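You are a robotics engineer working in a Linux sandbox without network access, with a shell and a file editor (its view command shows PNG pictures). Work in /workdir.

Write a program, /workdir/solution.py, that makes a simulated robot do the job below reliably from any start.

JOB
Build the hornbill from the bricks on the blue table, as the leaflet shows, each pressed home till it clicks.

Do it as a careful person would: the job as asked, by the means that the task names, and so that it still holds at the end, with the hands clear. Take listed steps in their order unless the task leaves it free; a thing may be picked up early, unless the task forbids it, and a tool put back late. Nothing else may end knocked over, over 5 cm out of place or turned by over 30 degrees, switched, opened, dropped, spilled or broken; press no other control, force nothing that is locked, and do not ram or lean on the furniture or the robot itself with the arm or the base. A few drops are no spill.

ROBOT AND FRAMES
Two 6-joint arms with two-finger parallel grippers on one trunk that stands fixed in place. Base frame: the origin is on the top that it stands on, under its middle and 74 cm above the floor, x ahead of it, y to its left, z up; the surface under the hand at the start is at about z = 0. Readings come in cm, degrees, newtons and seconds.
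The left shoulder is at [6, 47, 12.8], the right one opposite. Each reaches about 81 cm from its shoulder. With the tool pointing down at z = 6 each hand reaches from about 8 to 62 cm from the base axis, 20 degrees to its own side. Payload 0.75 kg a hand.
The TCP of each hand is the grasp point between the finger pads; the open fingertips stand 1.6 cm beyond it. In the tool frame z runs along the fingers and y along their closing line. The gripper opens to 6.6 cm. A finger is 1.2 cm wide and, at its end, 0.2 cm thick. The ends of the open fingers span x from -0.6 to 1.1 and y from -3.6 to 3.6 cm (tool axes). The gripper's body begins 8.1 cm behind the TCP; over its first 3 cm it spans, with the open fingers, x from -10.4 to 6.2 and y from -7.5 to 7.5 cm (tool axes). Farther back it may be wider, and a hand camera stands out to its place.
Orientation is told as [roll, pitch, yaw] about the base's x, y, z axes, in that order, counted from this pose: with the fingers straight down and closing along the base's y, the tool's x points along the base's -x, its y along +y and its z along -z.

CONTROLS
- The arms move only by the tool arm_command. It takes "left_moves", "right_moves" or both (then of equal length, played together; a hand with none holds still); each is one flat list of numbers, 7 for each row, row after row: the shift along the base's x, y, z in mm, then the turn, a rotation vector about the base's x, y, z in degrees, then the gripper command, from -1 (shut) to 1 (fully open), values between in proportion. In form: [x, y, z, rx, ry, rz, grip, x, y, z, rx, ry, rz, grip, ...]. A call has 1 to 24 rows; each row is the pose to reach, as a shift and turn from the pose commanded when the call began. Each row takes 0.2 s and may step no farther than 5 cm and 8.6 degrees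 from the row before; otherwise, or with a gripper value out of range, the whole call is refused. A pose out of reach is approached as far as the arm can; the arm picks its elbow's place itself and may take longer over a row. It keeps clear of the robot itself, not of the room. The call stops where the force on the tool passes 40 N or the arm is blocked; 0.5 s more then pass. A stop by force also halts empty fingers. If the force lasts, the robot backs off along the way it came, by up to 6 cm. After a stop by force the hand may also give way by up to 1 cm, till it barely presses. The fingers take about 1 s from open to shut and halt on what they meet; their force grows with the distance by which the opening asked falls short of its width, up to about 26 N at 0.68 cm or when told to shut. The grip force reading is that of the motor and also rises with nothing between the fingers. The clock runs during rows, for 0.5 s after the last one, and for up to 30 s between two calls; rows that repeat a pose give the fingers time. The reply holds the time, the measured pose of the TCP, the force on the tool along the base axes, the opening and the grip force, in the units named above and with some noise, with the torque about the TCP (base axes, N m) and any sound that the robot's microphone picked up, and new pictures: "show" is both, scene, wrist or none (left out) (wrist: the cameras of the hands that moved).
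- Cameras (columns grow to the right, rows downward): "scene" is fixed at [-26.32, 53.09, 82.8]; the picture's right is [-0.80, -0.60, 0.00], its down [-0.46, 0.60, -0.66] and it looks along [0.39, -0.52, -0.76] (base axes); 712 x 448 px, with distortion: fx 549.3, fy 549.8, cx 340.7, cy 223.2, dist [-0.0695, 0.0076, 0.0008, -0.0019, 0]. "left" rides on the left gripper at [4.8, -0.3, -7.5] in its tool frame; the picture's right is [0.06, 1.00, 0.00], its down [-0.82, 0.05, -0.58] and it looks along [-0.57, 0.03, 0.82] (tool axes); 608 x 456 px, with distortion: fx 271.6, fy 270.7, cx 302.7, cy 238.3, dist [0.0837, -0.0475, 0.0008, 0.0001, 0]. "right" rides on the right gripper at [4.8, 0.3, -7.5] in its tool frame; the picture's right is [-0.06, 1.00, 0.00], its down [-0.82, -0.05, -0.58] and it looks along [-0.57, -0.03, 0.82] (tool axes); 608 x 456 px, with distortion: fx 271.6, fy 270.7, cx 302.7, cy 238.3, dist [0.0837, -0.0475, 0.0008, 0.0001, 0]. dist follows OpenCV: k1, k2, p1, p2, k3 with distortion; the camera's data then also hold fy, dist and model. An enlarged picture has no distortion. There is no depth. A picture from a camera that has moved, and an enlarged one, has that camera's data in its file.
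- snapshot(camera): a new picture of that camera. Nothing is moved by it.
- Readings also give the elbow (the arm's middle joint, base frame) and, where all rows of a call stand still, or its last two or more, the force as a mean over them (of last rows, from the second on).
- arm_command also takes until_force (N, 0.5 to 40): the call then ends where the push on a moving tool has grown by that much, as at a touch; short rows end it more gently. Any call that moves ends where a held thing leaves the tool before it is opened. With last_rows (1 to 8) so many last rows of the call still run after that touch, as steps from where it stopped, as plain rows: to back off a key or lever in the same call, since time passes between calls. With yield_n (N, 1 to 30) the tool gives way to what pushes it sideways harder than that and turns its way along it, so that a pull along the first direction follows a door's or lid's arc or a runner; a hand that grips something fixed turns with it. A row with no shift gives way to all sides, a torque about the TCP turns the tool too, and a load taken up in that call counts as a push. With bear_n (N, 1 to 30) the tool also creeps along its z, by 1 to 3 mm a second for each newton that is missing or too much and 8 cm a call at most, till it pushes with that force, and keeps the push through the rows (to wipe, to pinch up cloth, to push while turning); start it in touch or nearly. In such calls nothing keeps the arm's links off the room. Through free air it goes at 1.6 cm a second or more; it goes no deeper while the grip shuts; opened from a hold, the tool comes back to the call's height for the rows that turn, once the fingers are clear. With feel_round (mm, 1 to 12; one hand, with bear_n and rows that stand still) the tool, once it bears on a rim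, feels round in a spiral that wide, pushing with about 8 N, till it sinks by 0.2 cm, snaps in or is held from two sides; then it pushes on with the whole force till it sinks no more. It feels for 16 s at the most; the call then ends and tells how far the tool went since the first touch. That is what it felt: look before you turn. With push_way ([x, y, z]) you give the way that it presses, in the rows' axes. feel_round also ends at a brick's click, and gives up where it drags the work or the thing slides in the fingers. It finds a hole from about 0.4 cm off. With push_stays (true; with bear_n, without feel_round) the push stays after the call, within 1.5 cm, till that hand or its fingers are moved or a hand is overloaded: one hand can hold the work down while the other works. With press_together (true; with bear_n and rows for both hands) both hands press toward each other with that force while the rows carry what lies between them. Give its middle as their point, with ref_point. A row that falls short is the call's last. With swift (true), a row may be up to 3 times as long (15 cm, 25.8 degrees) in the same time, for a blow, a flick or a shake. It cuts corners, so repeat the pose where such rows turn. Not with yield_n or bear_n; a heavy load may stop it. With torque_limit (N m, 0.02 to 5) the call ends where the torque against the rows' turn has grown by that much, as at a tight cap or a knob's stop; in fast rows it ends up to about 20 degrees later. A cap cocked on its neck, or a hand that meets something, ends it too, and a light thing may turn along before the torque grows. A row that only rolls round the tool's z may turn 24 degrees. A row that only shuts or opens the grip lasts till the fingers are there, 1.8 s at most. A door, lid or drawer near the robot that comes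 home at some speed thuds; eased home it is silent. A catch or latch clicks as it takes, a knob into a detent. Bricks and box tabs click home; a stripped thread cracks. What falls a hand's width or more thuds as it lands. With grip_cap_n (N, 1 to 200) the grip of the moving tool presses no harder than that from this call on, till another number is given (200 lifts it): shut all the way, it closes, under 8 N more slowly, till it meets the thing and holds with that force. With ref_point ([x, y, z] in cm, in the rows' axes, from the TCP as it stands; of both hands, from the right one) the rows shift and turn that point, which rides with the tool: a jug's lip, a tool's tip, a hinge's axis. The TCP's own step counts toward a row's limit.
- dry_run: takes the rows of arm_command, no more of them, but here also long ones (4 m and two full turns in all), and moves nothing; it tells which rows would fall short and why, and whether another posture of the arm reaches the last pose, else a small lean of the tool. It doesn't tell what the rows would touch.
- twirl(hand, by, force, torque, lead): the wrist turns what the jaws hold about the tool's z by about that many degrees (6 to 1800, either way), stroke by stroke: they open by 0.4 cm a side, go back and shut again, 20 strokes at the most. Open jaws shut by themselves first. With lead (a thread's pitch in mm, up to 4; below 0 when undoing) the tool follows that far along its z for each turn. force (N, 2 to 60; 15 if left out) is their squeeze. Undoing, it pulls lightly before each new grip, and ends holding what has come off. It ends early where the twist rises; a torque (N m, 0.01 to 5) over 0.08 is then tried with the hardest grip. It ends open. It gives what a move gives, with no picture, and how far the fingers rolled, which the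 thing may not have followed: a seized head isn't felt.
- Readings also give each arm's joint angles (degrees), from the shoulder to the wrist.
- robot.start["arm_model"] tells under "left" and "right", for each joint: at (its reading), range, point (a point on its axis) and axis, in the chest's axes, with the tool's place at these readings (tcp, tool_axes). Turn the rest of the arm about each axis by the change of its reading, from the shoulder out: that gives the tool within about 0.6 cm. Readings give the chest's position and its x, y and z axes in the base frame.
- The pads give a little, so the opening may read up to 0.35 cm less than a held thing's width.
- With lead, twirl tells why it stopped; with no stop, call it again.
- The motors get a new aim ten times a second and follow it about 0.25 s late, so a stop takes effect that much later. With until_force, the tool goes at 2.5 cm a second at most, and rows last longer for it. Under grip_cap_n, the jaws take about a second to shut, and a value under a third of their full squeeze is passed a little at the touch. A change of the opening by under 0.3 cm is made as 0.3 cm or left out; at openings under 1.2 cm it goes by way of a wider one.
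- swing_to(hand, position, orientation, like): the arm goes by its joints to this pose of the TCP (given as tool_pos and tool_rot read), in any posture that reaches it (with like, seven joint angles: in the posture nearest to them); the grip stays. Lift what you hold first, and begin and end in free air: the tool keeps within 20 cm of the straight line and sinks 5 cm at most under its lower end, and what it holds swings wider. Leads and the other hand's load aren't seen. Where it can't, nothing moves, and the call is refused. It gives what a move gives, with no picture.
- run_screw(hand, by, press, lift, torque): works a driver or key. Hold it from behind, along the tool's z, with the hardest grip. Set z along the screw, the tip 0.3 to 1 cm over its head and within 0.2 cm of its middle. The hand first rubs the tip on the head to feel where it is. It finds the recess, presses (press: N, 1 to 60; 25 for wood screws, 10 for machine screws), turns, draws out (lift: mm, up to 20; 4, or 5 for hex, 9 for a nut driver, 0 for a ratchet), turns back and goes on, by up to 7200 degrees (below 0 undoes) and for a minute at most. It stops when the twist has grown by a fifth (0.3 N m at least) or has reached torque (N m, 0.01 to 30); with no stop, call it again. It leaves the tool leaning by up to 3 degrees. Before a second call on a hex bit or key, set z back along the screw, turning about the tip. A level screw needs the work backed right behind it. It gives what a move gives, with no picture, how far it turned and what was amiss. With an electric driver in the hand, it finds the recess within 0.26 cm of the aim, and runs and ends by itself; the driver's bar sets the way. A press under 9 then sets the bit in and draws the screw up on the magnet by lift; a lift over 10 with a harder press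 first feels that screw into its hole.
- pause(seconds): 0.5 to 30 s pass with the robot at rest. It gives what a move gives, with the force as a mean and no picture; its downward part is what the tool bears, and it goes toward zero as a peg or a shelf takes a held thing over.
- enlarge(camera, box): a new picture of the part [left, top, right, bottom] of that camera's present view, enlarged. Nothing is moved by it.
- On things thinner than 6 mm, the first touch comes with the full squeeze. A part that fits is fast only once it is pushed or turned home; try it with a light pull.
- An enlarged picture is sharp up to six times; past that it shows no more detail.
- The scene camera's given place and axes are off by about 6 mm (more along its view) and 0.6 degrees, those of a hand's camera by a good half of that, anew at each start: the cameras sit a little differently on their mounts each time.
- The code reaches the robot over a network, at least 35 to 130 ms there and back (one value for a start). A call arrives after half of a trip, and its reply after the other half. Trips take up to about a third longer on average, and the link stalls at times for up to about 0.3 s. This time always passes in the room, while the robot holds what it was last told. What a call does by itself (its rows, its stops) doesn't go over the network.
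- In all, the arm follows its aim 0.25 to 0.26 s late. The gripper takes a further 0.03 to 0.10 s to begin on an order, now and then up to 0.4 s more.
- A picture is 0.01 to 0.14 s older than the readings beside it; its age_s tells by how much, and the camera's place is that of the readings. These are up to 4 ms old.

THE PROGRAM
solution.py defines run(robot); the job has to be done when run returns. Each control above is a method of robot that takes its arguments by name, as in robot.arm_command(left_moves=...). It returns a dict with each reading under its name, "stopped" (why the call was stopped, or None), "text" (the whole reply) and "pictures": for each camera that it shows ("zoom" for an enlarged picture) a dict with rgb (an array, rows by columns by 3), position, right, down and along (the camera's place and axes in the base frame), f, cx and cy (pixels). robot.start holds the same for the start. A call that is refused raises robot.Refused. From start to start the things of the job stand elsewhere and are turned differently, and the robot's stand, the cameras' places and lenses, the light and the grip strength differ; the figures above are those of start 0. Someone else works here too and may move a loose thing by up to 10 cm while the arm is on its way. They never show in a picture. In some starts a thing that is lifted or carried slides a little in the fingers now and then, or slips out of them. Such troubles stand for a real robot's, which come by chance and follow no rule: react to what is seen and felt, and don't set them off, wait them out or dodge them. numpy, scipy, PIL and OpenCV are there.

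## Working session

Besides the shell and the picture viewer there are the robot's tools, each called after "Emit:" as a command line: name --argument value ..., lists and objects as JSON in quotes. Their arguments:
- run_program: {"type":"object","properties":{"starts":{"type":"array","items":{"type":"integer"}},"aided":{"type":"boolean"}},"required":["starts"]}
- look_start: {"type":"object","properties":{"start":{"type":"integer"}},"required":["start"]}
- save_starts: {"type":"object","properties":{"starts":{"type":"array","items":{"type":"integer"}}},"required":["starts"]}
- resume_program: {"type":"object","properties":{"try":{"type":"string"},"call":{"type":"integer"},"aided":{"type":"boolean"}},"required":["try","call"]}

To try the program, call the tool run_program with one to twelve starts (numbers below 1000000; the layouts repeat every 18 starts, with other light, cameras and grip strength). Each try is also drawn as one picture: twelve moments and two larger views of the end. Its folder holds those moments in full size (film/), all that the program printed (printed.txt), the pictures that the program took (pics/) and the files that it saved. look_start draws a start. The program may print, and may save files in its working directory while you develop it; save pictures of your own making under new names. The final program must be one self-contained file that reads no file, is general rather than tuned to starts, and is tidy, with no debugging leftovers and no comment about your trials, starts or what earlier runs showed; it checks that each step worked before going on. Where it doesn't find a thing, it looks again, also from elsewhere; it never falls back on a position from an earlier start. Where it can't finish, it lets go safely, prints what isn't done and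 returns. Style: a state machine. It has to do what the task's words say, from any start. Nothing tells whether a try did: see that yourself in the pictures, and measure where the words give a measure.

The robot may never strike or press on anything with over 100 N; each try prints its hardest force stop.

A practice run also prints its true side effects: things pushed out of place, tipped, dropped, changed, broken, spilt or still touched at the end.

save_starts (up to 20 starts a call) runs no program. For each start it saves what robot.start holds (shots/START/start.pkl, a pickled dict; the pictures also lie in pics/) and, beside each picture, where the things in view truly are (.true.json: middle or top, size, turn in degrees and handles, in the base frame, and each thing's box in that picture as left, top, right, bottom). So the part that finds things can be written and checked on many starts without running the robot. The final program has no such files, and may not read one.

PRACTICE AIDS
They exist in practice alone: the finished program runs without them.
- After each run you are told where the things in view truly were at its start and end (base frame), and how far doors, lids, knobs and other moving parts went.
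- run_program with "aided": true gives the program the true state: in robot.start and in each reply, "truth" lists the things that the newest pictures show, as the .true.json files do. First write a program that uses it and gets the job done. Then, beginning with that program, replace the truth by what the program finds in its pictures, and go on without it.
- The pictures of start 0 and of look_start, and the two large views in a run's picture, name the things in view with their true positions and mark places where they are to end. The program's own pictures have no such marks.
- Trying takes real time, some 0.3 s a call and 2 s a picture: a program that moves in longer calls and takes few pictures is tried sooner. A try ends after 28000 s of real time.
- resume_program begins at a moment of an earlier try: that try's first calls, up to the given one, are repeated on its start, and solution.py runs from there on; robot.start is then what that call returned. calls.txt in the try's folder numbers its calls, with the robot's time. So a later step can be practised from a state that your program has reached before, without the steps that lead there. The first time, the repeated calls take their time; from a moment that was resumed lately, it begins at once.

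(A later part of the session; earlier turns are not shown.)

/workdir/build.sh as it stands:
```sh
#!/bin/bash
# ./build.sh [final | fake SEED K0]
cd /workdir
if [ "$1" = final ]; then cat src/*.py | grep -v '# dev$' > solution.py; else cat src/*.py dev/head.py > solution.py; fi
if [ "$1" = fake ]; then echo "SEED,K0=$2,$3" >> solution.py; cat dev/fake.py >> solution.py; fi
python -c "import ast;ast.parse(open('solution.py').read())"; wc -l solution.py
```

```bash
cd /workdir && cat src/c_arm.py && sed -n 1,215p src/f_job.py
```

```text
# ----------------------------------------------------------------------------
# The arms. All poses are those of the grip: the point between the fingertips.
# ----------------------------------------------------------------------------

TIPS = pose(pos=(0.3, 0, 1.6))                               # the grip in the tool's frame
FULL_GAP = 6.6
JOINTS = [0, 1, 3, 4, 5, 6]
DEAD_BAND = np.array([0.4, 0.7, 0.5, 0.4, 0.5, 0.85])        # degrees that a joint trails its command
GIVE = np.array([0, 0.23, 0.24, 0, 0, 0])                    # degrees that it yields per N m
UPPER_AND_FOREARM, WRIST_TO_TIPS, WRIST_LIMIT = 60.2, 21.6, 168.0


class Halted(Exception):
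    """A move ended early: the arm met something, or the brick left the fingers."""


def nudged(a, step):
    """The pose shifted and turned by a step of six numbers in the base's axes."""
    return pose(turn(step[3:]) @ a[:3, :3], a[:3, 3] + step[:3])


def step_between(a, b):
    return np.r_[b[:3, 3] - a[:3, 3], turn_vector(b[:3, :3] @ a[:3, :3].T)]


def raised(a, height):
    return pose(pos=(0, 0, height)) @ a


class Arm:
    """One arm with its gripper. It commands each joint ahead by that joint's dead band."""

    def __init__(self, robot, side):
        self.robot, self.side = robot, side
        model = robot.start["arm_model"][side]
        chest = pose(Rotation.from_matrix(np.transpose(robot.start["chest axes"])).as_matrix(),
                     robot.start["chest position"])
        self.zero = np.array(model["at"])[JOINTS]
        self.pivots = carry(chest, model["point"])[JOINTS]
        self.axes = unit(np.array(model["axis"])[JOINTS]) @ chest[:3, :3].T
        axes = Rotation.from_matrix(np.transpose(model["tool_axes"])).as_matrix()
        self.home = chest @ pose(axes, model["tcp"]) @ TIPS
        self.shoulder = self.pivots[1]
        self.lean_error, self.rise_error, self.errors_seen = np.zeros(3), 0.0, []
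        self.clicks = 0                    # heard during its moves, less the pops of bricks that came loose again
        self.stops = 0                     # moves that were stopped since it last took a brick
        self.read(robot.start)
        self.aim = self.pose               # where the command brings the grip if nothing is in the way
        self.lead = np.zeros(6)            # how far the command is ahead of the aim, joint by joint
        self.opening = FULL_GAP

    def read(self, reply):
        """Take over a reply's readings."""
        side = self.side
        rot = Rotation.from_euler("xyz", reply[side + "_tool_rot"], degrees=True).as_matrix()
        self.pose = self.corrected(pose(rot @ FINGERS_DOWN, reply[side + "_tool_pos"]) @ TIPS)
        self.joints = np.array(reply[side + "_joint angles"])[JOINTS]
        self.gap = reply[side + "_finger_gap"]
        self.force = np.array(reply[side + "_wrist_force"])
        sounds = str(reply.get("heard"))
        self.clicks += sounds.count("click") - sounds.count("pop")

    def bearing(self, grip):
        return np.degrees(np.arctan2(*(grip[:2, 3] - self.shoulder[:2])[::-1]))

    def corrected(self, grip, way=1):
        """A pose as the motors read it, put right by what the camera has shown (way -1: back)."""
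        return nudged(grip, way * np.r_[0, 0, self.rise_error, turn([0, 0, self.bearing(grip)]) @ self.lean_error])

    def level_by(self, place):
        """Correct the readings so that a thing seen at this place stands level on the table, if it may."""
        tilt = turn_onto(place[:3, 2], UP)
        height = (self.pose[:3, 3] + tilt @ (place[:3, 3] - self.pose[:3, 3]))[2]
        lean = turn([0, 0, -self.bearing(self.pose)]) @ turn_vector(tilt)
        errors = np.r_[self.lean_error + lean, self.rise_error - height]
        odd = errors - np.median(self.errors_seen or [errors], 0)
        if norm(odd[:3]) > 3 or abs(odd[3]) > 0.8:
            return
        self.errors_seen.append(errors)
        self.lean_error, self.rise_error = errors[:3], errors[3]
        step = np.r_[0, 0, -height, turn_vector(tilt)]
        self.pose, self.aim = nudged(self.pose, step), nudged(self.aim, step)

    def forward(self, joints):
        """The grip's pose at these joint angles, and its step for a degree of each joint."""
        chain, pivots, axes = np.eye(4), [], []
        for axis, pivot, rot in zip(self.axes, self.pivots, turn(self.axes * (joints - self.zero)[:, None])):
            pivots.append(carry(chain, pivot))
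            axes.append(chain[:3, :3] @ axis)
            chain = chain @ pose(rot, pivot - rot @ pivot)
        grip = chain @ self.home
        return grip, np.r_[np.radians(np.cross(axes, grip[:3, 3] - pivots)).T, np.transpose(axes)]

    def solve(self, goal, joints):
        for _ in range(4):
            grip, rates = self.forward(joints)
            change = np.linalg.solve(rates.T @ rates + 1e-5 * np.eye(6), rates.T @ step_between(grip, goal))
            joints = joints + np.clip(change, -15, 15)
        return joints, rates

    def stance(self, grip):
        """A pose as bearing and distance from the shoulder, height, wrist angle and two tilts."""
        bearing, tilt = self.bearing(grip), turn_onto(-UP, grip[:3, 2])
        wrist = wrap(yaw_of(tilt.T @ grip[:3, :3] @ FINGERS_DOWN) - bearing)
        return np.r_[bearing, norm(grip[:2, 3] - self.shoulder[:2]), grip[2, 3], wrist, turn_vector(tilt)[:2]]

    def pose_of(self, stance):
        bearing, distance, height, wrist, *tilt = stance
        x, y = self.shoulder[:2] + distance * turn([0, 0, bearing])[:2, 0]
        return pose(turn([*tilt, 0]) @ turn([0, 0, bearing + wrist]) @ FINGERS_DOWN, (x, y, height))

    def spare_reach(self, grips):
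        """By how much the arm could reach beyond the farthest of these poses."""
        x, y, z = (grips[:, :3, 3] - WRIST_TO_TIPS * grips[:, :3, 2] - self.shoulder).T
        outward = np.hypot(x, y) - WRIST_TO_TIPS * np.radians(self.lean_error[1])
        return UPPER_AND_FOREARM - np.hypot(outward, z - self.rise_error).max()

    def within_reach(self, stance, spare):
        """The stance, drawn in as far as it takes to have so much reach to spare."""
        return stance - np.eye(6)[1] * 1.3 * max(0, spare - self.spare_reach(self.pose_of(stance)[None]))

    def can_take(self, grips):
        """Whether the robot's own check lets the arm go to these poses, one after the other."""
        start, rows = self.corrected(self.aim, -1) @ inverse(TIPS), []
        yaw = self.stance(self.aim)[[0, 3]].sum()
        for grip in grips:
            step = step_between(start, self.corrected(grip, -1) @ inverse(TIPS))
            wanted = self.stance(grip)[[0, 3]].sum() - yaw
            ways = [step[3:] + laps * 360 * unit(step[3:]) for laps in (0, -1)]
            rows += [*10 * step[:3], *min(ways, key=lambda way: norm(way - wanted * UP)), 1.0]
        try:
            return "short" not in self.robot.dry_run(**{self.side + "_moves": rows})["text"]
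        except self.robot.Refused:
            return False

    def path(self, stances, stride=3.0, twist=6.5):
        """Poses along these stances, a row apart."""
        poses = []
        for a, b in zip(stances, stances[1:]):
            change = b - a
            length = norm([np.radians(change[0]) * max(a[1], b[1]), *change[1:3]])
            angle = abs(change[0] + change[3]) + norm(change[4:])
            count = int(np.ceil(max(length / stride, angle / twist, 1e-3)))
            poses += [self.pose_of(a + change * k / count) for k in range(1, count + 1)]
        return poses

    def believe(self, share=1.0, drift=np.zeros(6)):
        """Take this share of the last miss, less a drift after it, as lasting: the next move makes up for it."""
        self.aim = nudged(self.aim, (step_between(self.aim, self.pose) - drift) * share)

    def follow(self, poses, opening=None, pushes=None):
        """Go through these poses, a row each, pushing down by so many newtons."""
        self.opening = self.opening if opening is None else opening
        start = self.corrected(self.aim, -1)
        joints, rates = self.solve(start, self.joints)
        rows = [(nudged(start, rates @ self.lead), self.aim)]
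        for aim, push in zip(poses, pushes or [None] * len(poses)):
            goal, before = self.corrected(aim, -1), joints
            joints, rates = self.solve(goal, joints)
            if push is None:
                self.lead = np.clip(self.lead + 8 * (joints - before), -DEAD_BAND, DEAD_BAND)
            else:
                self.lead = -GIVE * np.degrees(rates[2]) * push / 100
            last = rows[-1][0]
            step = step_between(last, nudged(goal, rates @ self.lead))
            count = int(max(norm(step[:3]) / 4.6, norm(step[3:]) / 8.3)) + 1
            rows += [(nudged(last, step * k / count), aim) for k in range(1, count + 1)]
        while len(rows) > 1:
            tools = [command @ inverse(TIPS) for command, _ in rows[:22]]
            moves = [[*step_between(tools[0], tool) * [10, 10, 10, 1, 1, 1], 2 * self.opening / FULL_GAP - 1]
                     for tool in tools[1:]]
            reply = self.robot.arm_command(**{self.side + "_moves": np.ravel(moves).tolist()})
            self.read(reply)
            rows = rows[len(moves):]
            self.aim = rows[0][1]
            miss = step_between(self.aim, self.pose)
            if reply["stopped"] or norm(miss[:3]) > 3.0 or norm(miss[3:]) > 10:
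                self.aim, self.lead = self.pose, np.zeros(6)
                self.stops += bool(reply["stopped"])
                raise Halted(reply["stopped"] or "the arm fell short")

    def go(self, goal, via=(), stride=3.0, opening=None):
        self.believe()
        self.follow(self.path([self.stance(self.pose), *via, self.stance(goal)], stride), opening)

    def rise(self, height, stride=3.0):
        self.go(self.pose_of(self.within_reach(self.stance(raised(self.pose, height)), 0.5)), stride=stride)

    def set_fingers(self, opening):
        self.follow([self.aim] * 2, opening)

    def push(self, goal, before, force):
        """Change the downward push toward the goal; slowly, since a jerk makes bricks pop loose."""
        pushes = np.linspace(before, force, int(abs(force - before) / 2) + 2)[1:]
        self.follow([goal] * len(pushes), pushes=list(pushes))

    def ease(self):
        """Stop pushing: command the grip to where it is."""
        self.follow([self.pose] * 2, pushes=[0, 0])

    def stroke(self, goal, away=np.zeros(3), depth=0.0):
        """Back off, come down onto the goal with every joint on the move, and go on down by depth.

        Joints that all arrive from a known side stop much more exactly than after a small correction.
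        """
        rates = self.solve(self.corrected(goal, -1), self.joints)[1]
        down = np.linalg.solve(rates, np.r_[-1.2 * UP, 0, 0, 0])
        change = down + np.linalg.solve(rates, np.r_[-away, 0, 0, 0])
        way = np.sign(np.where(np.abs(change) > 0.15, change, down))
        way[0] = np.sign(change[0]) if abs(change[0]) > 0.15 else 1
        way[3] = np.sign(rates[:3, 0] @ rates[:3, 3]) * way[0]
        way[5] = 1
        back = -rates @ (way * np.maximum(np.abs(change), (0.4, 0.35, 0.35, 0.4, 0.35, 0.8)))
        start = nudged(goal, back)
        poses = [raised(self.aim, 0.6)] if self.aim[2, 3] < goal[2, 3] + 0.6 else []
        poses += self.path([self.stance((poses or [self.aim])[0]), self.stance(start)], 1.2) + [start]
        poses += [nudged(goal, back * share) for share in (0.78, 0.58, 0.4, 0.25, 0.13, 0.05, 0)]
        poses += [raised(goal, -depth * share) for share in (0.33, 0.67, 1) if depth]
        self.follow(poses)


# ----------------------------------------------------------------------------
# The job, as a state machine: each state is a method that returns the next one
# ----------------------------------------------------------------------------

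COLOURS = ("brown", "white", "black", "yellow", "red")
STATIONS = [(45, 22, 0), (70, 38, 0), (25, 38, 0), (95, 30, 160), (0, 22, 0), (45, 30, 160), (48, 46, 0), (0, 38, 0)]
STUD_TOP = 0.40           # a brick's height over its seat when it stands on the studs
SEATED = 0.13             # the most that it may seem to have when it is home
PUSHES, TAMPS = (10, 15, 20, 25, 29, 32, 35, 38), (30, 35, 38, 50)              # newtons, one after the other
SURE = 0.7                # the support in a picture from which a fit is beyond doubt
LIGHT_PUSH = 6.0          # keeps a brick down while the fingers open
MOST_STATES, MOST_ROUNDS, MOST_TAMPS = 160, 3, 3          # for each step
MOST_STROKES = 16         # before the brick is put down and taken anew


def pair_up(blobs, things, limit=6.0):
    """Which blob shows which known thing: the nearest pairs first, each used once."""
    pairs = sorted(((thing.distance_to(blob.point), i, j) for i, blob in enumerate(blobs)
                    for j, thing in enumerate(things) if thing.kind.colour == blob.colour))
    found = {}
    for distance, i, j in pairs:
        if distance < limit and things[j] not in found and blobs[i] not in found.values():
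            found[things[j]] = blobs[i]
    return found


def nearest_twin(kind, place, like):
    return min((place @ twin for twin in kind.twins()), key=lambda twin: norm(turn_vector(inverse(like) @ twin)))


def is_over_studs(miss):
    """Whether a brick with this pose over its seat only needs a push; one that has gone in may sit aslant."""
    is_square = abs(yaw_of(miss)) < 2.5 and angle_between(miss[:3, 2], UP) < 8
    return is_square and norm(miss[:2, 3]) < (0.35 if miss[2, 3] < 0.22 else 0.15)


class Builder:
    """The state machine, with what its states share."""

    def __init__(self, robot):
        self.robot = robot
        self.arms = [Arm(robot, side) for side in ("left", "right")]
        self.eyes = {arm: Camera(robot, arm.side, arm) for arm in self.arms}
        self.scene = Camera(robot, "scene")
        self.table = Table(self.arms)
        self.arm = self.arms[0]            # the arm at work; the other one is parked
        self.brick, self.grip = None, None     # the brick in question, and where to grip it
        self.hold = None                   # that brick's pose in the grip's frame while it is held
        self.miss = None                   # its pose in the frame of its seat
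        self.facing = None                 # the grip's pose with that brick on its seat
        self.mirages = []                  # things that a close look didn't bear out
        self.surveyed, self.trouble = False, None
        self.begin_step()

    def begin_step(self):
        """Forget what held for the last brick only."""
        self.states, self.rounds, self.strokes, self.tamps = 0, 0, 0, 0
        self.turns = 0                     # how often one arm has taken the model over from the other
        self.stations = []                 # places still to look from
        self.is_seat_free = True           # after a drop, that has to be looked at
        self.taboo = []                    # spots not to use again
        self.stud_top = STUD_TOP           # as it seems in the pictures of this seat
        self.table.refused = []
        for arm in self.arms:
            arm.clicks = 0

    def run(self):
        """Go from state to state till one returns None; a halted move or a lost brick interrupts any of them."""
        state = self.prepare
        while state is not None:
            note("state", state.__name__, self.arm.side, self.table.built)  # dev
            self.states += 1
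            try:
                state = state()
            except (Halted, self.robot.Refused) as halt:
                note("HALT", halt)  # dev
                state = self.recover
            if self.hold is not None and self.arm.gap < 1.5:
                state = self.dropped
            if self.states > MOST_STATES:
                state, self.trouble = None, f"the {self.step.kind.name} took too many tries"
        self.leave()

    @property
    def step(self):
        return STEPS[min(self.table.built, len(STEPS) - 1)]

    # -- Moving ---------------------------------------------------------------

    def travel(self, goal, opening=None):
        load = () if self.hold is None else carry(self.hold, self.brick.kind.hull[::3])
        self.arm.go(goal, self.table.way(self.arm, goal, load), opening=opening)

    @staticmethod
    def station(arm, inward, distance, wrist=0, height=28):
        return arm.pose_of((-np.sign(arm.shoulder[1]) * inward, distance, height, wrist, 0, 0))

    def park(self):
        spot = self.station(self.arm, -40, 21)
        if norm(spot[:3, 3] - self.arm.pose[:3, 3]) > 3:
            self.travel(spot)

    def work_with(self, arm):
        if arm is not self.arm:
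            self.park()
            self.arm = arm

    def lower(self, grip):
        """Bring the held brick down till the table bears it, let go of it and draw back."""
        arm, brick, camera = self.arm, self.brick, self.eyes[self.arm]
        self.travel(raised(grip, max(2.5, CARRY_HEIGHT - grip[2, 3])))
        self.measure_hold(camera.look(camera.WORK_BOX))
        grip = raised(grip, setting_down(brick.kind, self.hold)[1][2, 3] - grip[2, 3])
        arm.go(raised(grip, 1.2), stride=1.2)
        arm.believe()
        for depth in (0.3, 0.8, 1.3, 1.8) if brick.kind.upright is brick.kind else (-0.1,):
            arm.follow(arm.path([arm.stance(arm.aim), arm.stance(raised(grip, -depth))], 0.4))
            note("  down", arm.pose[2, 3] - arm.aim[2, 3], arm.force)  # dev
            if arm.pose[2, 3] - arm.aim[2, 3] > 0.3:
                arm.ease()
                break
        self.table.bricks.append(standing(brick.kind, arm.pose @ self.hold))
        opening, self.hold = opening_for(brick.kind, inverse(self.hold)), None
        arm.set_fingers(opening)
        arm.go(raised(backed(arm.pose, 3.5), 1.5), stride=1.2)

    def push_home(self, height, pushes, is_done):
        """Push straight down on a brick that stands so high over its seat, harder and harder till that is done."""
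        arm, force = self.arm, 0.0
        home = raised(arm.pose, -height)
        for most in pushes:
            arm.push(home, force, most)
            force, height = most, arm.pose[2, 3] - home[2, 3]
            note("  push", most, arm.force, height, "click" * self.has_clicked())  # dev
            if is_done(force, height):
                break
        arm.push(raised(home, max(height, 0)), force, min(force, LIGHT_PUSH))

    def draw_nearer(self):
        """Slide the model in by the brick that is still held, if the steps to come are hard to reach."""
        model = self.table.model
        tops = np.array([model.place @ step.seat @ pose(FINGERS_DOWN, (step.kind.grip, 0, GRIP_HEIGHT + HOVER))
                         for step in STEPS[self.table.built:]])
        nearest = max(self.arms, key=lambda arm: arm.spare_reach(tops))
        lack, before = SPARE_REACH + 2.0 - nearest.spare_reach(tops), self.arm.pose
        if lack > 0.7:
            note("  NEARER", lack)  # dev
            shift = min(lack, 3.5) * unit((nearest.shoulder - model.place[:3, 3]) * (1, 1, 0))
            self.arm.go(pose(pos=shift) @ before, stride=0.4)
            model.place = pose(pos=(*step_between(before, self.arm.pose)[:2], 0)) @ model.place

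    def has_clicked(self):
        return sum(arm.clicks for arm in self.arms) > 0

    # -- Looking --------------------------------------------------------------

    def look(self, camera, box=None, for_model=False):
        """A new picture without the held brick and, unless it is wanted, without the model."""
        view = camera.look(box)
        if self.hold is not None and camera.arm is self.arm:
            view.valid &= ~outline_mask(view, [self.brick.kind.hull], camera.mount @ self.hold)
        if not for_model:
            self.mask_model(view)
        return view

    def mask_model(self, view):
        model = self.table.model
        if model and model.kind.steps:
            hulls = [step.hull + 0.5 * unit(step.hull - step.hull.mean(0)) for step in model.kind.steps]
            view.valid &= ~outline_mask(view, hulls, inverse(view.pose) @ model.place)

    def screens(self, view):
        """The model's bricks, as they stand before a camera."""
        model = self.table.model
        return [(solid, inverse(view.pose) @ model.place @ seat) for solid, seat in model.kind.parts[1:]]

    def examine(self, camera, blob, view=None):
        """The kind and place of what a blob shows, from an enlarged picture; None if it is no part."""
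        is_model, model = blob.colour == "green", self.table.model
        if view is None or not blob.whole:
            view = self.look(camera, camera.box_round(blob.point, 11.0 if is_model else 5.5), is_model)
            blobs = [other for other in find_blobs(view, [blob.colour]) if norm(other.point - blob.point) < 4]
            if not blobs:
                return None
            blob = min(blobs, key=lambda other: norm(other.point - blob.point))
        kinds = [MODELS[self.table.built]] if is_model else [kind for kind in BRICKS if kind.colour == blob.colour]
        hunches = [(model.kind, inverse(view.pose) @ model.place)] if is_model and model else ()
        found = identify(view, blob, kinds, hunches)
        if self.surveyed and not is_model:
            tipped = [tipped for kind in kinds for tipped in kind.tipped()]
            on_plate = model and model.distance_to(blob.point) < 10
            for others, lean in [(tipped, 0), (kinds, 22), (tipped, 22)][:3 if on_plate else 1]:
                other = identify(view, blob, others, lean=lean) if found[0] < 0.74 else found
                found = other if other[0] > max(found[0] + 0.03, 0.66) else found
        score, kind, place = found
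        note("seen", camera.name, kind.name, turn_vector(kind.rest), score, (view.pose @ place)[:3, 3], yaw_of(view.pose @ place), angle_between((view.pose @ place)[:3, 2], UP))  # dev
        place = view.pose @ place
        return (kind, place) if score > 0.45 and (camera is self.scene or abs(place[2, 3]) < 3) else None

    def take_stock(self, camera):
        """Add to what is known all that this camera shows."""
        table, view = self.table, self.look(camera, for_model=True)
        for colours in (["green"] * (table.model is None), COLOURS):
            if colours is COLOURS:
                self.mask_model(view)
            blobs = find_blobs(view, colours)
            known = pair_up(blobs, table.bricks).values()
            for blob in blobs:
                if blob in known or pair_up([blob], self.mirages, 2.0) or (blob.colour == "green" and table.model):
                    continue
                found = self.examine(camera, blob)
                if not found:
                    continue
```

```bash
cd /workdir && sed -n 215,520p src/f_job.py
```

```text
                    continue
                kind, place = found
                eye, middle = view.pose[:3, 3], carry(place, kind.middle)
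                spot = eye + (middle - eye) * (eye[2] - kind.middle[2]) / (eye[2] - middle[2])
                thing = Thing(kind, flat_pose(*spot[:2], yaw_of(place)), camera if camera is self.scene else None)
                if blob.colour == "green":
                    table.model = thing
                else:
                    table.bricks.append(thing)

    def locate(self, thing):
        """Find a thing with the hand's camera, where it is thought to be or near by, and measure it."""
        camera, is_model = self.eyes[self.arm], thing is self.table.model
        close = camera.box_round(thing.place[:3, 3], thing.kind.radius + 3.5)
        for box in (close, None):
            view = self.look(camera, box, is_model)
            blobs = find_blobs(view, [thing.kind.colour])
            pairs = pair_up(blobs, [thing] if is_model else self.table.bricks)
            strange = [blob for blob in blobs if blob not in pairs.values()]
            for blob in [pairs[thing], *strange] if thing in pairs else strange:
                found = self.examine(camera, blob, view if box else None)
                if found:
                    self.learn(thing, *found)
                    return True
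        view = self.look(camera, close, is_model)                  # its blob may have run into another
        place = self.sight(thing, view, 2.5, least=SURE)
        if place is not None:
            self.learn(thing, thing.kind, place)
        return place is not None

    def learn(self, thing, kind, place):
        """Take over a close look's result; it also tells how far off the arm and the scene camera are."""
        arm, table = self.arm, self.table
        in_grip = inverse(arm.pose) @ nearest_twin(kind, place, thing.place)
        if kind.upright is kind:
            arm.level_by(place)
        place = arm.pose @ in_grip
        shift = step_between(thing.place, place)
        note("learn", kind.name, shift[[0, 1, 5]], "lean", arm.lean_error, arm.rise_error)  # dev
        if thing.seen_by is self.scene and norm(shift[:2]) < 3.5 and abs(shift[5]) < 8:
            move = pose(pos=(*shift[:2], 0))
            self.scene.first.pose = move @ self.scene.first.pose
            table.leaflet = None if table.leaflet is None else move @ table.leaflet
            for other in table.bricks + [table.model]:
                if other and other.seen_by is self.scene:
                    other.place = move @ other.place
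        thing.kind, thing.place, thing.seen_by = kind, place, arm
        if thing is not table.model:
            table.bricks = [other for other in table.bricks if other is thing
                            or other.kind.colour != kind.colour or other.distance_to(place[:3, 3]) > 2.5]

    def sight(self, thing, view, width, screens=(), least=0.5):
        """A thing's place by a close picture, if it is still within width of where it was."""
        support, place = track(view, thing.kind.parts, inverse(view.pose) @ thing.place, width, screens=screens)
        shift = step_between(thing.place, view.pose @ place)
        note("  sight", support, shift)  # dev
        if support < SURE:                 # rows of studs look alike, so the fit may be a row out
            starts = [place @ pose(pos=(x * PITCH, y * PITCH, 0)) for x, y in ((1, 0), (-1, 0), (0, 1), (0, -1))]
            best, other = max((track(view, thing.kind.parts, start, 0.3, screens=screens) for start in starts),
                              key=lambda result: result[0])
            note("  row", best)  # dev
            if best > max(SURE, support + 0.08):
                return view.pose @ other
        is_near = norm(shift[:2]) < 1.2 * width and norm(shift[3:]) < 10
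        return view.pose @ place if is_near and support > least + 0.05 * np.sign(norm(shift[:3]) - 0.3) else None

    def measure_hold(self, view):
        """Find the held brick between the fingers; it may have slid or turned there."""
        mount, parts, screens = self.eyes[self.arm].mount, self.brick.kind.parts, self.screens(view)
        expected, results = edge_count(view, parts, mount @ self.hold, screens), []
        for pitch in (0, -15, 15, -30, 30):
            guess = mount @ pose(turn([0, pitch, 0])) @ self.hold
            support, place = track(view, parts, guess, 0.9, (0.6, 0.6, 0.6, 5, 5, 5), screens)
            support *= min(1, 1.2 * edge_count(view, parts, place, screens) / expected)
            change = step_between(self.hold, inverse(mount) @ place)
            has_stayed = norm(change[:3]) < 0.15 and norm(change[3:]) < 2
            is_seen = support > (0.38 if has_stayed else 0.5)
            results.append((support - 0.004 * norm(change[3:]), is_seen, inverse(mount) @ place))
            if support > (0.55 if has_stayed else 0.75):
                break
        _, is_seen, hold = max(results, key=lambda result: result[0])
        note("  hold", _, step_between(self.hold, hold), inverse(hold)[:3, 3])  # dev
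        if is_seen:
            self.hold = hold
        return is_seen

    def measure_miss(self):
        """See in one picture both the held brick and the model, and so the brick's pose over its seat."""
        camera, model, place = self.eyes[self.arm], self.table.model, None
        view = camera.look(camera.WIDE_BOX if faces_camera(self.hold) else camera.WORK_BOX)
        if self.measure_hold(view):
            place = self.sight(model, view, 0.65, [(self.brick.kind.solid, camera.mount @ self.hold)])
        model.place = model.place if place is None else place
        self.miss = inverse(model.place @ self.step.seat) @ self.arm.pose @ self.hold
        note("  MISS", 10 * self.miss[:3, 3], turn_vector(self.miss), "F", self.arm.force, "lag", 10 * step_between(self.arm.aim, self.arm.pose)[:3])  # dev
        return place is not None

    def measure_seat(self):
        """See the brick, which has been let go, on the model; and so its pose over its seat."""
        camera, model, step = self.eyes[self.arm], self.table.model, self.step
        view = camera.look(camera.WORK_BOX)
        whole = self.sight(Thing(MODELS[self.table.built + 1], model.place), view, 0.65)
        if whole is None:
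            return False
        whole, parts = inverse(view.pose) @ whole, step.kind.parts
        seat, screens = whole @ step.seat, [(solid, whole @ at) for solid, at in model.kind.parts[1:]]
        brick, support = fit_edges(view, parts, seat, (0.1, 0.1, 0.3, 1, 1, 1), (8, 5, 3, 2), screens)
        loose = track(view, parts, seat @ pose(pos=STUD_TOP / 2 * UP), 0.5, (0.4, 0.4, 0.3, 4, 4, 5), screens)
        support, brick = loose if support.mean() < min(SURE, loose[0] - 0.15) else (support.mean(), brick)
        screens = [(step.kind.solid, brick)]
        rest, _ = fit_edges(view, model.kind.parts, whole, (0.2, 0.2, 0.2, 1, 1, 1), (6, 3, 2), screens)
        if support > 0.55:
            model.place, self.miss = view.pose @ whole, inverse(rest @ step.seat) @ brick
        note("  HOME", support, 10 * self.miss[:3, 3], turn_vector(self.miss), self.has_clicked())  # dev
        return support > 0.55

    def search_seat(self):
        """The brick, if it has fallen onto the model near its seat."""
        camera, model, step = self.eyes[self.arm], self.table.model, self.step
        view, results = camera.look(camera.box_round(carry(model.place @ step.seat, step.kind.middle), 6.0)), []
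        screens, seat = self.screens(view), inverse(view.pose) @ model.place @ step.seat
        for tilt, yaw in product(((0, 0), (0, -14), (0, 14), (-22, 0), (22, 0)), (0, -20, 20)):
            guess = seat @ pose(turn([*tilt, yaw]), STUD_TOP * UP)
            support, place = track(view, step.kind.parts, guess, 1.8, (1, 1, 0.5, 8, 8, 12), screens)
            free, whole = (edge_count(view, step.kind.parts, place, each) for each in (screens, ()))
            is_loose = not self.table.is_built_in(step.kind, view.pose @ place)
            results.append((is_loose * support * min(1, 1.2 * free / whole), view.pose @ place))
        score, place = max(results, key=lambda result: result[0])
        note("  ON SEAT", score, 10 * (inverse(model.place @ step.seat) @ place)[:3, 3], turn_vector(inverse(model.place @ step.seat) @ place))  # dev
        return Thing(step.kind, place, self.arm) if score > SURE else None

    def find_leaflet(self, camera):
        view = camera.look()
        if camera is self.scene:           # the first picture fills in what the dark arms hide now
            first, now = (cv2.GaussianBlur(each.rgb.mean(2), (0, 0), 1.5) for each in (camera.first, view))
            view.rgb = np.where((first > 1.6 * now)[..., None], camera.first.rgb, view.rgb)
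        score, place = find_leaflet(view)
        note("leaflet", score, place[:2, 3], yaw_of(place))  # dev
        if score > 2.4:
            self.table.leaflet = place

    # -- Deciding -------------------------------------------------------------

    def is_all_found(self):
        """Whether the model and all bricks are known; after the first survey, those of the next one's colour."""
        colours = [brick.kind.colour for brick in self.table.bricks]
        needed = [step.kind.colour for step in STEPS[self.table.built:]]
        return self.table.model and all(colours.count(colour) >= needed.count(colour)
                                        for colour in (needed[:1] if self.surveyed else needed))

    def plan_round(self):
        """Lay out one more round of places to look from, unlike the last; False if there have been enough."""
        if self.rounds == MOST_ROUNDS:
            return False
        arms, shift = sorted(self.arms, key=lambda arm: arm is not self.arm), self.rounds
        self.stations = [(arm, self.station(arm, inward + 11 * shift, distance + 3 * shift, wrist - 50 * shift, 24))
                         for half in (STATIONS[:3], STATIONS[3:]) for arm in arms for inward, distance, wrist in half]
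        self.rounds, self.mirages = self.rounds + 1, [] if self.rounds else self.mirages
        return True

    def candidates(self):
        """The bricks for the next step or, failing that, those that a close look may show to be."""
        kind, bricks = self.step.kind, self.table.bricks
        return [brick for brick in bricks if brick.kind.upright is kind] or \
               [brick for brick in bricks if brick.kind.colour == kind.colour and brick.seen_by not in self.arms]

    def seating_hold(self, kind, hold):
        """The hold with which a brick can go straight onto its seat; None if it is better put down first."""
        if kind is not self.step.kind:
            return None
        strain, twin = self.table.seating(self.arm, self.step, hold)
        return twin if strain < self.table.easiest_seating(self.step)[0] + DETOUR + 0.5 else None

    def worth_taking(self, wanted):
        """Groups of bricks, the most urgent first: the wanted ones, and others that have to be moved."""
        table, middle = self.table, self.table.model.place[:, 3]

        def least_cost(brick, built):
            return min([cost for cost, _, _ in table.pickings(brick, built=built)] + [99])

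        others = [brick for brick in table.bricks if brick not in wanted]
        on_model = [brick for brick in wanted if brick.distance_to(middle) < 7]
        walled_in_soon = [brick for brick in others if brick.distance_to(middle) < 17
                          and least_cost(brick, table.built + 1) > max(3, least_cost(brick, table.built) + 2)]
        in_the_way = [brick for brick in others if min(brick.distance_to(other.place[:, 3]) for other in wanted) < 7]
        return on_model, walled_in_soon, wanted, in_the_way

    def change_cost(self, brick, arm):
        """What speaks against this arm for this brick; it grows, so that the arms don't take turns for ever."""
        looks = 2 ** brick.visits * (arm is not brick.seen_by)
        looks += (2 ** self.turns - 1) * (arm is not self.table.model.seen_by)
        return 0.3 * (arm is not self.arm) + 0.5 * looks

    def pick_among(self, bricks):
        """Settle on the easiest of these bricks, the arm and the grip for it; False if none can be taken."""
        options = []
        for brick in bricks:
            pickings = self.table.pickings(brick, self.step if brick.kind is self.step.kind else None)
            options += [(cost + self.change_cost(brick, arm), brick, arm, grip) for cost, arm, grip in pickings]
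        for _, brick, arm, grip in sorted(options, key=lambda option: option[0])[:60]:
            self.work_with(arm)
            here, there = arm.stance(arm.pose), arm.stance(grip)
            aloft = [np.r_[end[0], 30, 16, end[3:]] for end in (here, there)]
            if arm.can_take(arm.path([here, *aloft, arm.stance(backed(grip, LOOK_BACK)), there], 15, 60)):
                note("plan", brick.kind.name, arm.side, _, there, "INWAY" * (brick.kind.upright is not self.step.kind), "TIPPED" * (brick.kind.upright is not brick.kind))  # dev
                self.brick, self.grip = brick, grip
                return True
        return False

    # -- The states -----------------------------------------------------------

    def prepare(self):
        """Draw both arms back, set up their cameras and find the leaflet."""
        for arm in self.arms:
            bearing, distance, height, wrist = arm.stance(arm.pose)[:4]
            arm.go(self.station(arm, -40, 21), [np.array([bearing, min(distance, 38), max(height, 24), wrist, 0, 0]),
                                                np.array([bearing, 24, 28, 0, 0, 0])], opening=FULL_GAP)
        for arm in self.arms:
            self.arm = arm
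            for inward in (0, 30):
                if self.eyes[arm].calibrate():
                    break
                arm.go(self.station(arm, inward, 24))
            self.park()
        self.find_leaflet(self.scene)
        return self.survey

    def survey(self):
        """Look for what is missing: with the scene camera, then with the hands from place to place."""
        self.park()
        self.take_stock(self.scene)
        while not self.is_all_found() and (self.stations or self.plan_round()):
            arm, spot = self.stations.pop(0)
            if self.table.strain(arm, [spot], FULL_GAP, self.table.obstacles()) < 1:
                self.work_with(arm)
                self.travel(spot, FULL_GAP)
                for camera in (self.scene, self.eyes[arm]):
                    if self.table.leaflet is None:
                        self.find_leaflet(camera)
                    self.take_stock(camera)
            self.surveyed |= not self.stations
        self.surveyed = True
        if self.table.model and self.candidates():
            return self.choose
        self.trouble = f"the {self.step.kind.name if self.table.model else 'base plate'} wasn't found"
        return None

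    def choose(self):
        """Decide which brick to take next, with which arm, and how."""
        table = self.table
        if table.built == len(STEPS):
            return None
        if self.hold is not None:
            return self.deliver
        wanted = self.candidates()
        if not wanted or not table.model:
            table.bricks = [brick for brick in table.bricks if brick.kind.colour != self.step.kind.colour]
            return self.survey
        if any(self.pick_among(bricks) for bricks in self.worth_taking(wanted)):
            hold = self.seating_hold(self.brick.kind, inverse(self.grip) @ self.brick.place)
            if hold is not None and table.model.seen_by is not self.arm:
                self.facing = table.model.place @ self.step.seat @ inverse(hold)
                return self.view_model
            return self.grasp if self.brick.seen_by is self.arm else self.approach
        doubtful = [brick for brick in wanted if brick.seen_by not in self.arms]
        if doubtful:
            self.brick = doubtful[0]
            return self.view_brick
        if table.refused:
            table.refused = []
            return self.survey
        self.trouble = f"the {self.step.kind.name} can't be reached"
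        return None

    def view_brick(self):
        """Take a close look at a brick for which there is no grip: it may lie otherwise than it seemed from afar."""
        table, brick, obstacles = self.table, self.brick, self.table.obstacles()
        spots = [pose(hand_turn(yaw), brick.place[:3, 3]) @ pose(pos=(ahead, 0, -15))
                 for yaw, ahead in product(range(0, 360, 30), (3, 9))]
        options = [(table.strain(arm, [spot], FULL_GAP, obstacles) + 0.1 * brick.distance_to(arm.shoulder), arm, spot)
                   for arm, spot in product(self.arms, spots)]
        cost, arm, spot = min(options, key=lambda option: option[0])
        if cost < np.inf:
            self.work_with(arm)
            self.travel(spot, FULL_GAP)
            if self.locate(brick):
                return self.choose
        table.bricks.remove(brick)
        self.mirages.append(brick)
        return self.survey

    def view_model(self):
        """Look at the whole model from above, with the hand turned as it will be at the seat."""
        arm, table, model = self.arm, self.table, self.table.model
        across, spots = turn([0, 0, arm.bearing(self.facing)])[:, 1], []
        for lean, swivel, ahead, height in product((0, 10, 20), (0, -12, 12), (3, 1.5, 4.5), (16, 14, 12)):
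            axes = turn(-lean * across) @ turn(swivel * UP) @ self.facing[:3, :3]
            spot = pose(axes, model.place[:3, 3]) @ pose(pos=(ahead, 0, -height))
            cost = 0.12 * lean + 0.1 * abs(swivel) + 0.3 * abs(ahead - 3) + 0.3 * (16 - height)
            spots.append((cost + table.strain(arm, [spot], FULL_GAP, table.obstacles()), spot))
        cost, spot = min(spots, key=lambda option: option[0])
        if cost == np.inf:
            table.refused.append((arm, self.facing))
            return self.choose
        self.travel(spot, FULL_GAP)
        self.turns += model.seen_by in self.arms
```

```bash
cd /workdir && sed -n 520,791p src/f_job.py
```

```text
        self.turns += model.seen_by in self.arms
        if self.locate(model):
            return self.choose if self.is_seat_free else self.view_seat
        table.model = None
        return self.survey

    def view_seat(self):
        """See whether a brick lies loose on the seat; one that has slipped over the studs only needs a push."""
        table, brick = self.table, self.search_seat()
        self.is_seat_free = True
        if brick is None:
            return self.look_round
        table.bricks = [other for other in table.bricks if other.distance_to(brick.place[:, 3]) > 2.5]
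        seat = table.model.place @ self.step.seat
        self.miss = inverse(seat) @ nearest_twin(brick.kind, brick.place, seat)
        if not self.tamps and is_over_studs(self.miss) and self.miss[2, 3] < 0.3:
            return self.tamp
        table.bricks.append(brick)
        return self.choose

    def approach(self):
        """Go over the brick and see where exactly it is."""
        brick = self.brick
        brick.visits += 1
        self.travel(backed(self.grip, LOOK_BACK), opening_for(brick.kind, inverse(brick.place) @ self.grip))
        if self.locate(brick):
            return self.choose
        self.table.bricks.remove(brick)
        if any(mirage.distance_to(brick.place[:, 3]) < 3 for mirage in self.taboo):
            self.mirages.append(brick)
        self.taboo.append(brick)
        return self.survey

    def grasp(self):
        """Go down round the brick by sight, shut the fingers and lift it."""
        arm, brick, camera, model = self.arm, self.brick, self.eyes[self.arm], self.table.model
        on_brick = inverse(brick.place) @ self.grip
        is_screened = brick.distance_to(model.place[:, 3]) < 10        # the model may hide it at the last
        self.travel(backed(self.grip, AIM_BACK), opening_for(brick.kind, on_brick))
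        for attempt in range(5):
            view = camera.look(camera.WORK_BOX)
            place = self.sight(brick, view, 1.5, self.screens(view))
            if place is None and attempt and is_screened:
                break
            if place is None or (model.seen_by is arm and self.table.is_built_in(brick.kind, place)):
                brick.seen_by = None
                self.table.refused.append((arm, self.grip))
                arm.go(backed(arm.pose, 3))
                return self.choose
            self.learn(brick, brick.kind, place)
            goal = brick.place @ on_brick
            off = carry(inverse(goal), arm.pose[:3, 3])
            note("  off", off)  # dev
            if attempt == 4 or np.abs(off * (1, 0.5, 1)).max() < 0.16 + 0.03 * attempt:
                break
            if attempt == 0:
                arm.go(goal, [arm.stance(backed(goal, max(-off[2], 0)))] * int(norm(off[:2]) > 0.4), stride=0.7)
            else:
                arm.believe(0.7)
                arm.stroke(goal)
        arm.set_fingers(0)
        hold = squared(brick.kind, inverse(arm.pose) @ brick.place)
        note("  gap", arm.gap)  # dev
        if abs(np.ptp(carry(hold, brick.kind.hull)[:, 1]) - 0.2 - arm.gap) > 0.5:
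            arm.set_fingers(opening_for(brick.kind, on_brick))
            arm.go(backed(arm.pose, 4))
            brick.seen_by = None
            return self.choose
        self.hold, arm.stops = hold, 0
        self.table.bricks.remove(brick)
        self.miss = inverse(model.place @ self.step.seat) @ brick.place
        if model.seen_by is arm and brick.kind is self.step.kind and norm(self.miss[:3, 3]) < 0.6:
            return self.back_off
        arm.rise(max(2.5, CARRY_HEIGHT - arm.pose[2, 3]), stride=1.5)
        self.measure_hold(camera.look(camera.WORK_BOX))
        return self.deliver

    def deliver(self):
        """Decide whether the held brick goes onto its seat, or first back onto the table."""
        hold = self.seating_hold(self.brick.kind, self.hold)
        if hold is None or self.table.model.seen_by is not self.arm:
            return self.put_down
        self.hold, self.strokes = hold, 0
        return self.fit_on

    def put_down(self):
        """Put the held brick down, upright, where it can be taken well."""
        self.taboo.append(self.brick)
        grip = self.table.resting_grip(self.arm, self.brick.kind, self.hold, self.taboo)
        if grip is None:
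            self.trouble = f"there is no room to put the {self.brick.kind.name} down"
            return None
        self.taboo.append(Thing(self.brick.kind, grip))
        self.lower(grip)
        return self.choose

    def fit_on(self):
        """Bring the brick over its seat and set it onto the studs, stroke by stroke, by sight."""
        arm, model, step = self.arm, self.table.model, self.step

        def grip_for(gap, height):
            return model.place @ step.seat @ pose(pos=(gap * step.beside, 0, height)) @ inverse(self.hold)

        if norm(arm.pose[:3, 3] - grip_for(0, 0)[:3, 3]) > 1.5:
            self.travel(grip_for(0.8, HOVER))
        landed, clear = False, 0.6
        while True:
            before = model.place
            seen = self.measure_miss()
            aside, height = norm(self.miss[:2, 3]), self.miss[2, 3]
            if height < self.stud_top - 0.035 and (aside < 0.15 or self.has_clicked()):
                return self.press
            if not seen or not list(holds_for(step, self.hold)):
                return self.back_off
            if landed and height < STUD_TOP + 0.06 and aside < 0.05:
                return self.press
            if self.strokes == MOST_STROKES:
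                return self.back_off
            if self.strokes == 0 and height > 2:
                self.learn(model, model.kind, model.place)
            along = model.place[:3, :3] @ step.seat[:3, 0] * step.beside      # away from its neighbour, if it has one
            if self.strokes and height > 1.45 and arm.force[2] > 10:       # on its neighbour, or the seat is taken
                clear += 0.3
                if clear > 1.0 + 0.6 * step.beside:
                    self.is_seat_free = False
                    return self.back_off
            elif landed and height < STUD_TOP + 0.06:
                moved = (model.place - before)[:3, 3] * (1, 1, 0)
                dragged = (moved - (moved @ along) * along) * (norm(moved) < 0.3)
                arm.believe((0.6 if aside < 0.3 else 1.0) * np.array([1, 1, 0, 1, 1, 1]), np.r_[dragged, 0, 0, 0])
            else:
                arm.believe(np.array([1, 1, height > STUD_TOP + 0.06, 1, 1, 1]))
            landed, self.strokes = height < 1.45, self.strokes + 1
            if landed:
                arm.stroke(grip_for(-0.06, STUD_TOP + 0.1), clear * along, 0.3)
            else:
                arm.stroke(grip_for(clear, STUD_TOP + 0.5), clear * along)

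    def back_off(self):
        """Lift the brick from its seat to take it anew; but if the model doesn't stay behind, it is over the studs."""
        has_landed = self.miss[2, 3] < 0.8
        self.arm.rise(max(0.5, HOVER - self.miss[2, 3]), stride=1.2)
        if has_landed and not self.measure_miss():
            return self.release
        self.table.model.seen_by = None
        return self.put_down

    def press(self):
        """Press the held brick down over the studs, unless it turns out to stand on them."""
        def is_done(force, height):
            on_studs = force >= 15 and height > STUD_TOP - (0.1 if force >= 25 else 0.04)
            return height < SEATED or on_studs or norm(self.arm.force) > 35

        self.push_home(self.miss[2, 3], PUSHES, is_done)
        self.measure_miss()
        if self.has_clicked() or self.miss[2, 3] < STUD_TOP - 0.11:
            return self.release
        self.stud_top = min(self.stud_top, self.miss[2, 3])
        return self.fit_on

    def release(self):
        """Let go and draw back; if the model has come up with the brick, first set it down."""
        arm = self.arm
        if self.miss[2, 3] < SEATED:
            self.draw_nearer()
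        lifted = (arm.pose @ self.hold)[2, 3] - self.step.seat[2, 3]
        if lifted > 0.6:
            arm.rise(SEATED - lifted, stride=0.6)
        self.hold, self.tamps = None, 0
        arm.set_fingers(5.0)
        arm.rise(3.2, stride=1.0)
        return self.inspect

    def inspect(self):
        """Check by ear and eye that the brick sits home."""
        table, clicked = self.table, self.has_clicked()
        seen = self.measure_seat()
        if not seen:
            self.arm.rise(3)
            seen = self.measure_seat()
        if not clicked and not (seen and is_over_studs(self.miss)):
            return self.dropped
        is_low = self.miss[2, 3] < SEATED
        if seen and self.tamps < (1 if clicked and is_low else MOST_TAMPS):
            return self.tamp
        if not clicked and not is_low:
            return self.dropped
        table.built += 1
        table.model.kind, table.model.seen_by = MODELS[table.built], self.arm if seen else None
        self.begin_step()
        return self.choose

    def tamp(self):
        """Press the brick home with the tips of the shut fingers."""
        arm, step, self.tamps = self.arm, self.step, self.tamps + 1
        top = carry(self.table.model.place @ step.seat, (step.kind.grip, 0, BRICK_H + STUD_H + max(self.miss[2, 3], 0)))
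        goal = pose(turn_onto(arm.pose[:3, 2], -UP) @ arm.pose[:3, :3], top)
        arm.go(raised(goal, 2.5))
        arm.set_fingers(0)
        arm.go(raised(goal, 1.0), stride=0.5)
        arm.believe()
        arm.stroke(goal, depth=0.6)
        try:
            self.push_home(np.clip(self.miss[2, 3], 0, 0.3), TAMPS, lambda *_: self.has_clicked())
        except Halted:
            arm.ease()
        arm.go(raised(goal, 1.7), stride=1.0)
        arm.set_fingers(5.0)
        return self.inspect

    def dropped(self):
        """The brick has left the fingers: get clear of it and look for it."""
        arm, model, self.hold = self.arm, self.table.model, None
        arm.rise(max(2.0, 15 - arm.pose[2, 3]))
        arm.set_fingers(FULL_GAP)
        if model.distance_to(arm.pose[:, 3]) > 9:
            return self.look_round
        self.facing, self.is_seat_free, model.seen_by = arm.pose, False, None
        return self.view_model

    def look_round(self):
        """Look for a lost brick from where the hand is, then from elsewhere."""
        if not self.is_all_found():
            self.take_stock(self.eyes[self.arm])
        return self.choose if self.is_all_found() else self.survey

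    def recover(self):
        """After a move that ended early, get clear and decide anew."""
        arm = self.arm
        arm.set_fingers(arm.opening)
        if self.hold is not None and self.has_clicked():
            return self.release
        if self.hold is not None and arm.stops >= 2:       # what it is caught on isn't forced again
            self.let_go()
            self.table.model.seen_by = None
            return self.dropped
        if self.hold is not None:
            return self.choose
        arm.rise(3)
        if self.brick:
            self.brick.seen_by = None
        return self.choose if self.surveyed else self.prepare

    # -- The end --------------------------------------------------------------

    def unload(self):
        if self.hold is not None and not self.has_clicked():
            grip = self.table.resting_grip(self.arm, self.brick.kind, self.hold, [])
            self.lower(self.grip if grip is None else grip)

    def let_go(self):
        if self.hold is not None:
            opening, self.hold = opening_for(self.brick.kind, inverse(self.hold)), None
            self.arm.set_fingers(opening)
            self.arm.rise(3.2, stride=1.0)

    def leave(self):
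        """Put down what is held, take the hands away and tell how it stands."""
        for action in (self.unload, self.let_go, self.park):
            try:
                action()
            except (Halted, self.robot.Refused) as halt:
                print("On the way out:", halt)
        if self.table.built == len(STEPS):
            print("The hornbill is built.")
        else:
            missing = ", ".join(step.kind.name for step in STEPS[self.table.built:])
            print(f"Not done: {self.trouble}. Still to go on: {missing}.")


def run(robot):
    Builder(robot).run()
```

```bash
cd /workdir && ./build.sh && cat dev/odd.py | head -40
```

```text
2045 solution.py
"""odd.py RUN: the steps of a run that went otherwise than plainly"""
import sys,glob,re,subprocess
for d in sorted(glob.glob(f'/workdir/runs/{int(sys.argv[1]):03d}_start*')):
    s=d.split('start')[-1]
    out=subprocess.run(['python','/workdir/dev/sum.py',sys.argv[1],s],capture_output=True,text=True).stdout.splitlines()
    for l in out:
        odd=any(k in l for k in('HALT','DROP','back_off','!','view_brick','recover','WALL','INWAY','TIP','Trace')) or l.count('SURV')>(1 if 'step 1:' in l else 0) or l.count('TAMP')>1 or '........' in l or l.count('fit')>2 or l.count('app')>3
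        if odd: print(s,l[:330])
    L=open(d+'/log.txt').read().splitlines()
    low=[l.split()[0]+':'+l.split()[1]+l.split()[2] for l in L if len(l.split())>2 and l.split()[1] in('sight','hold') and float(l.split()[2])<0.62]
    if low: print(s,'low',' '.join(low[:12]))
```

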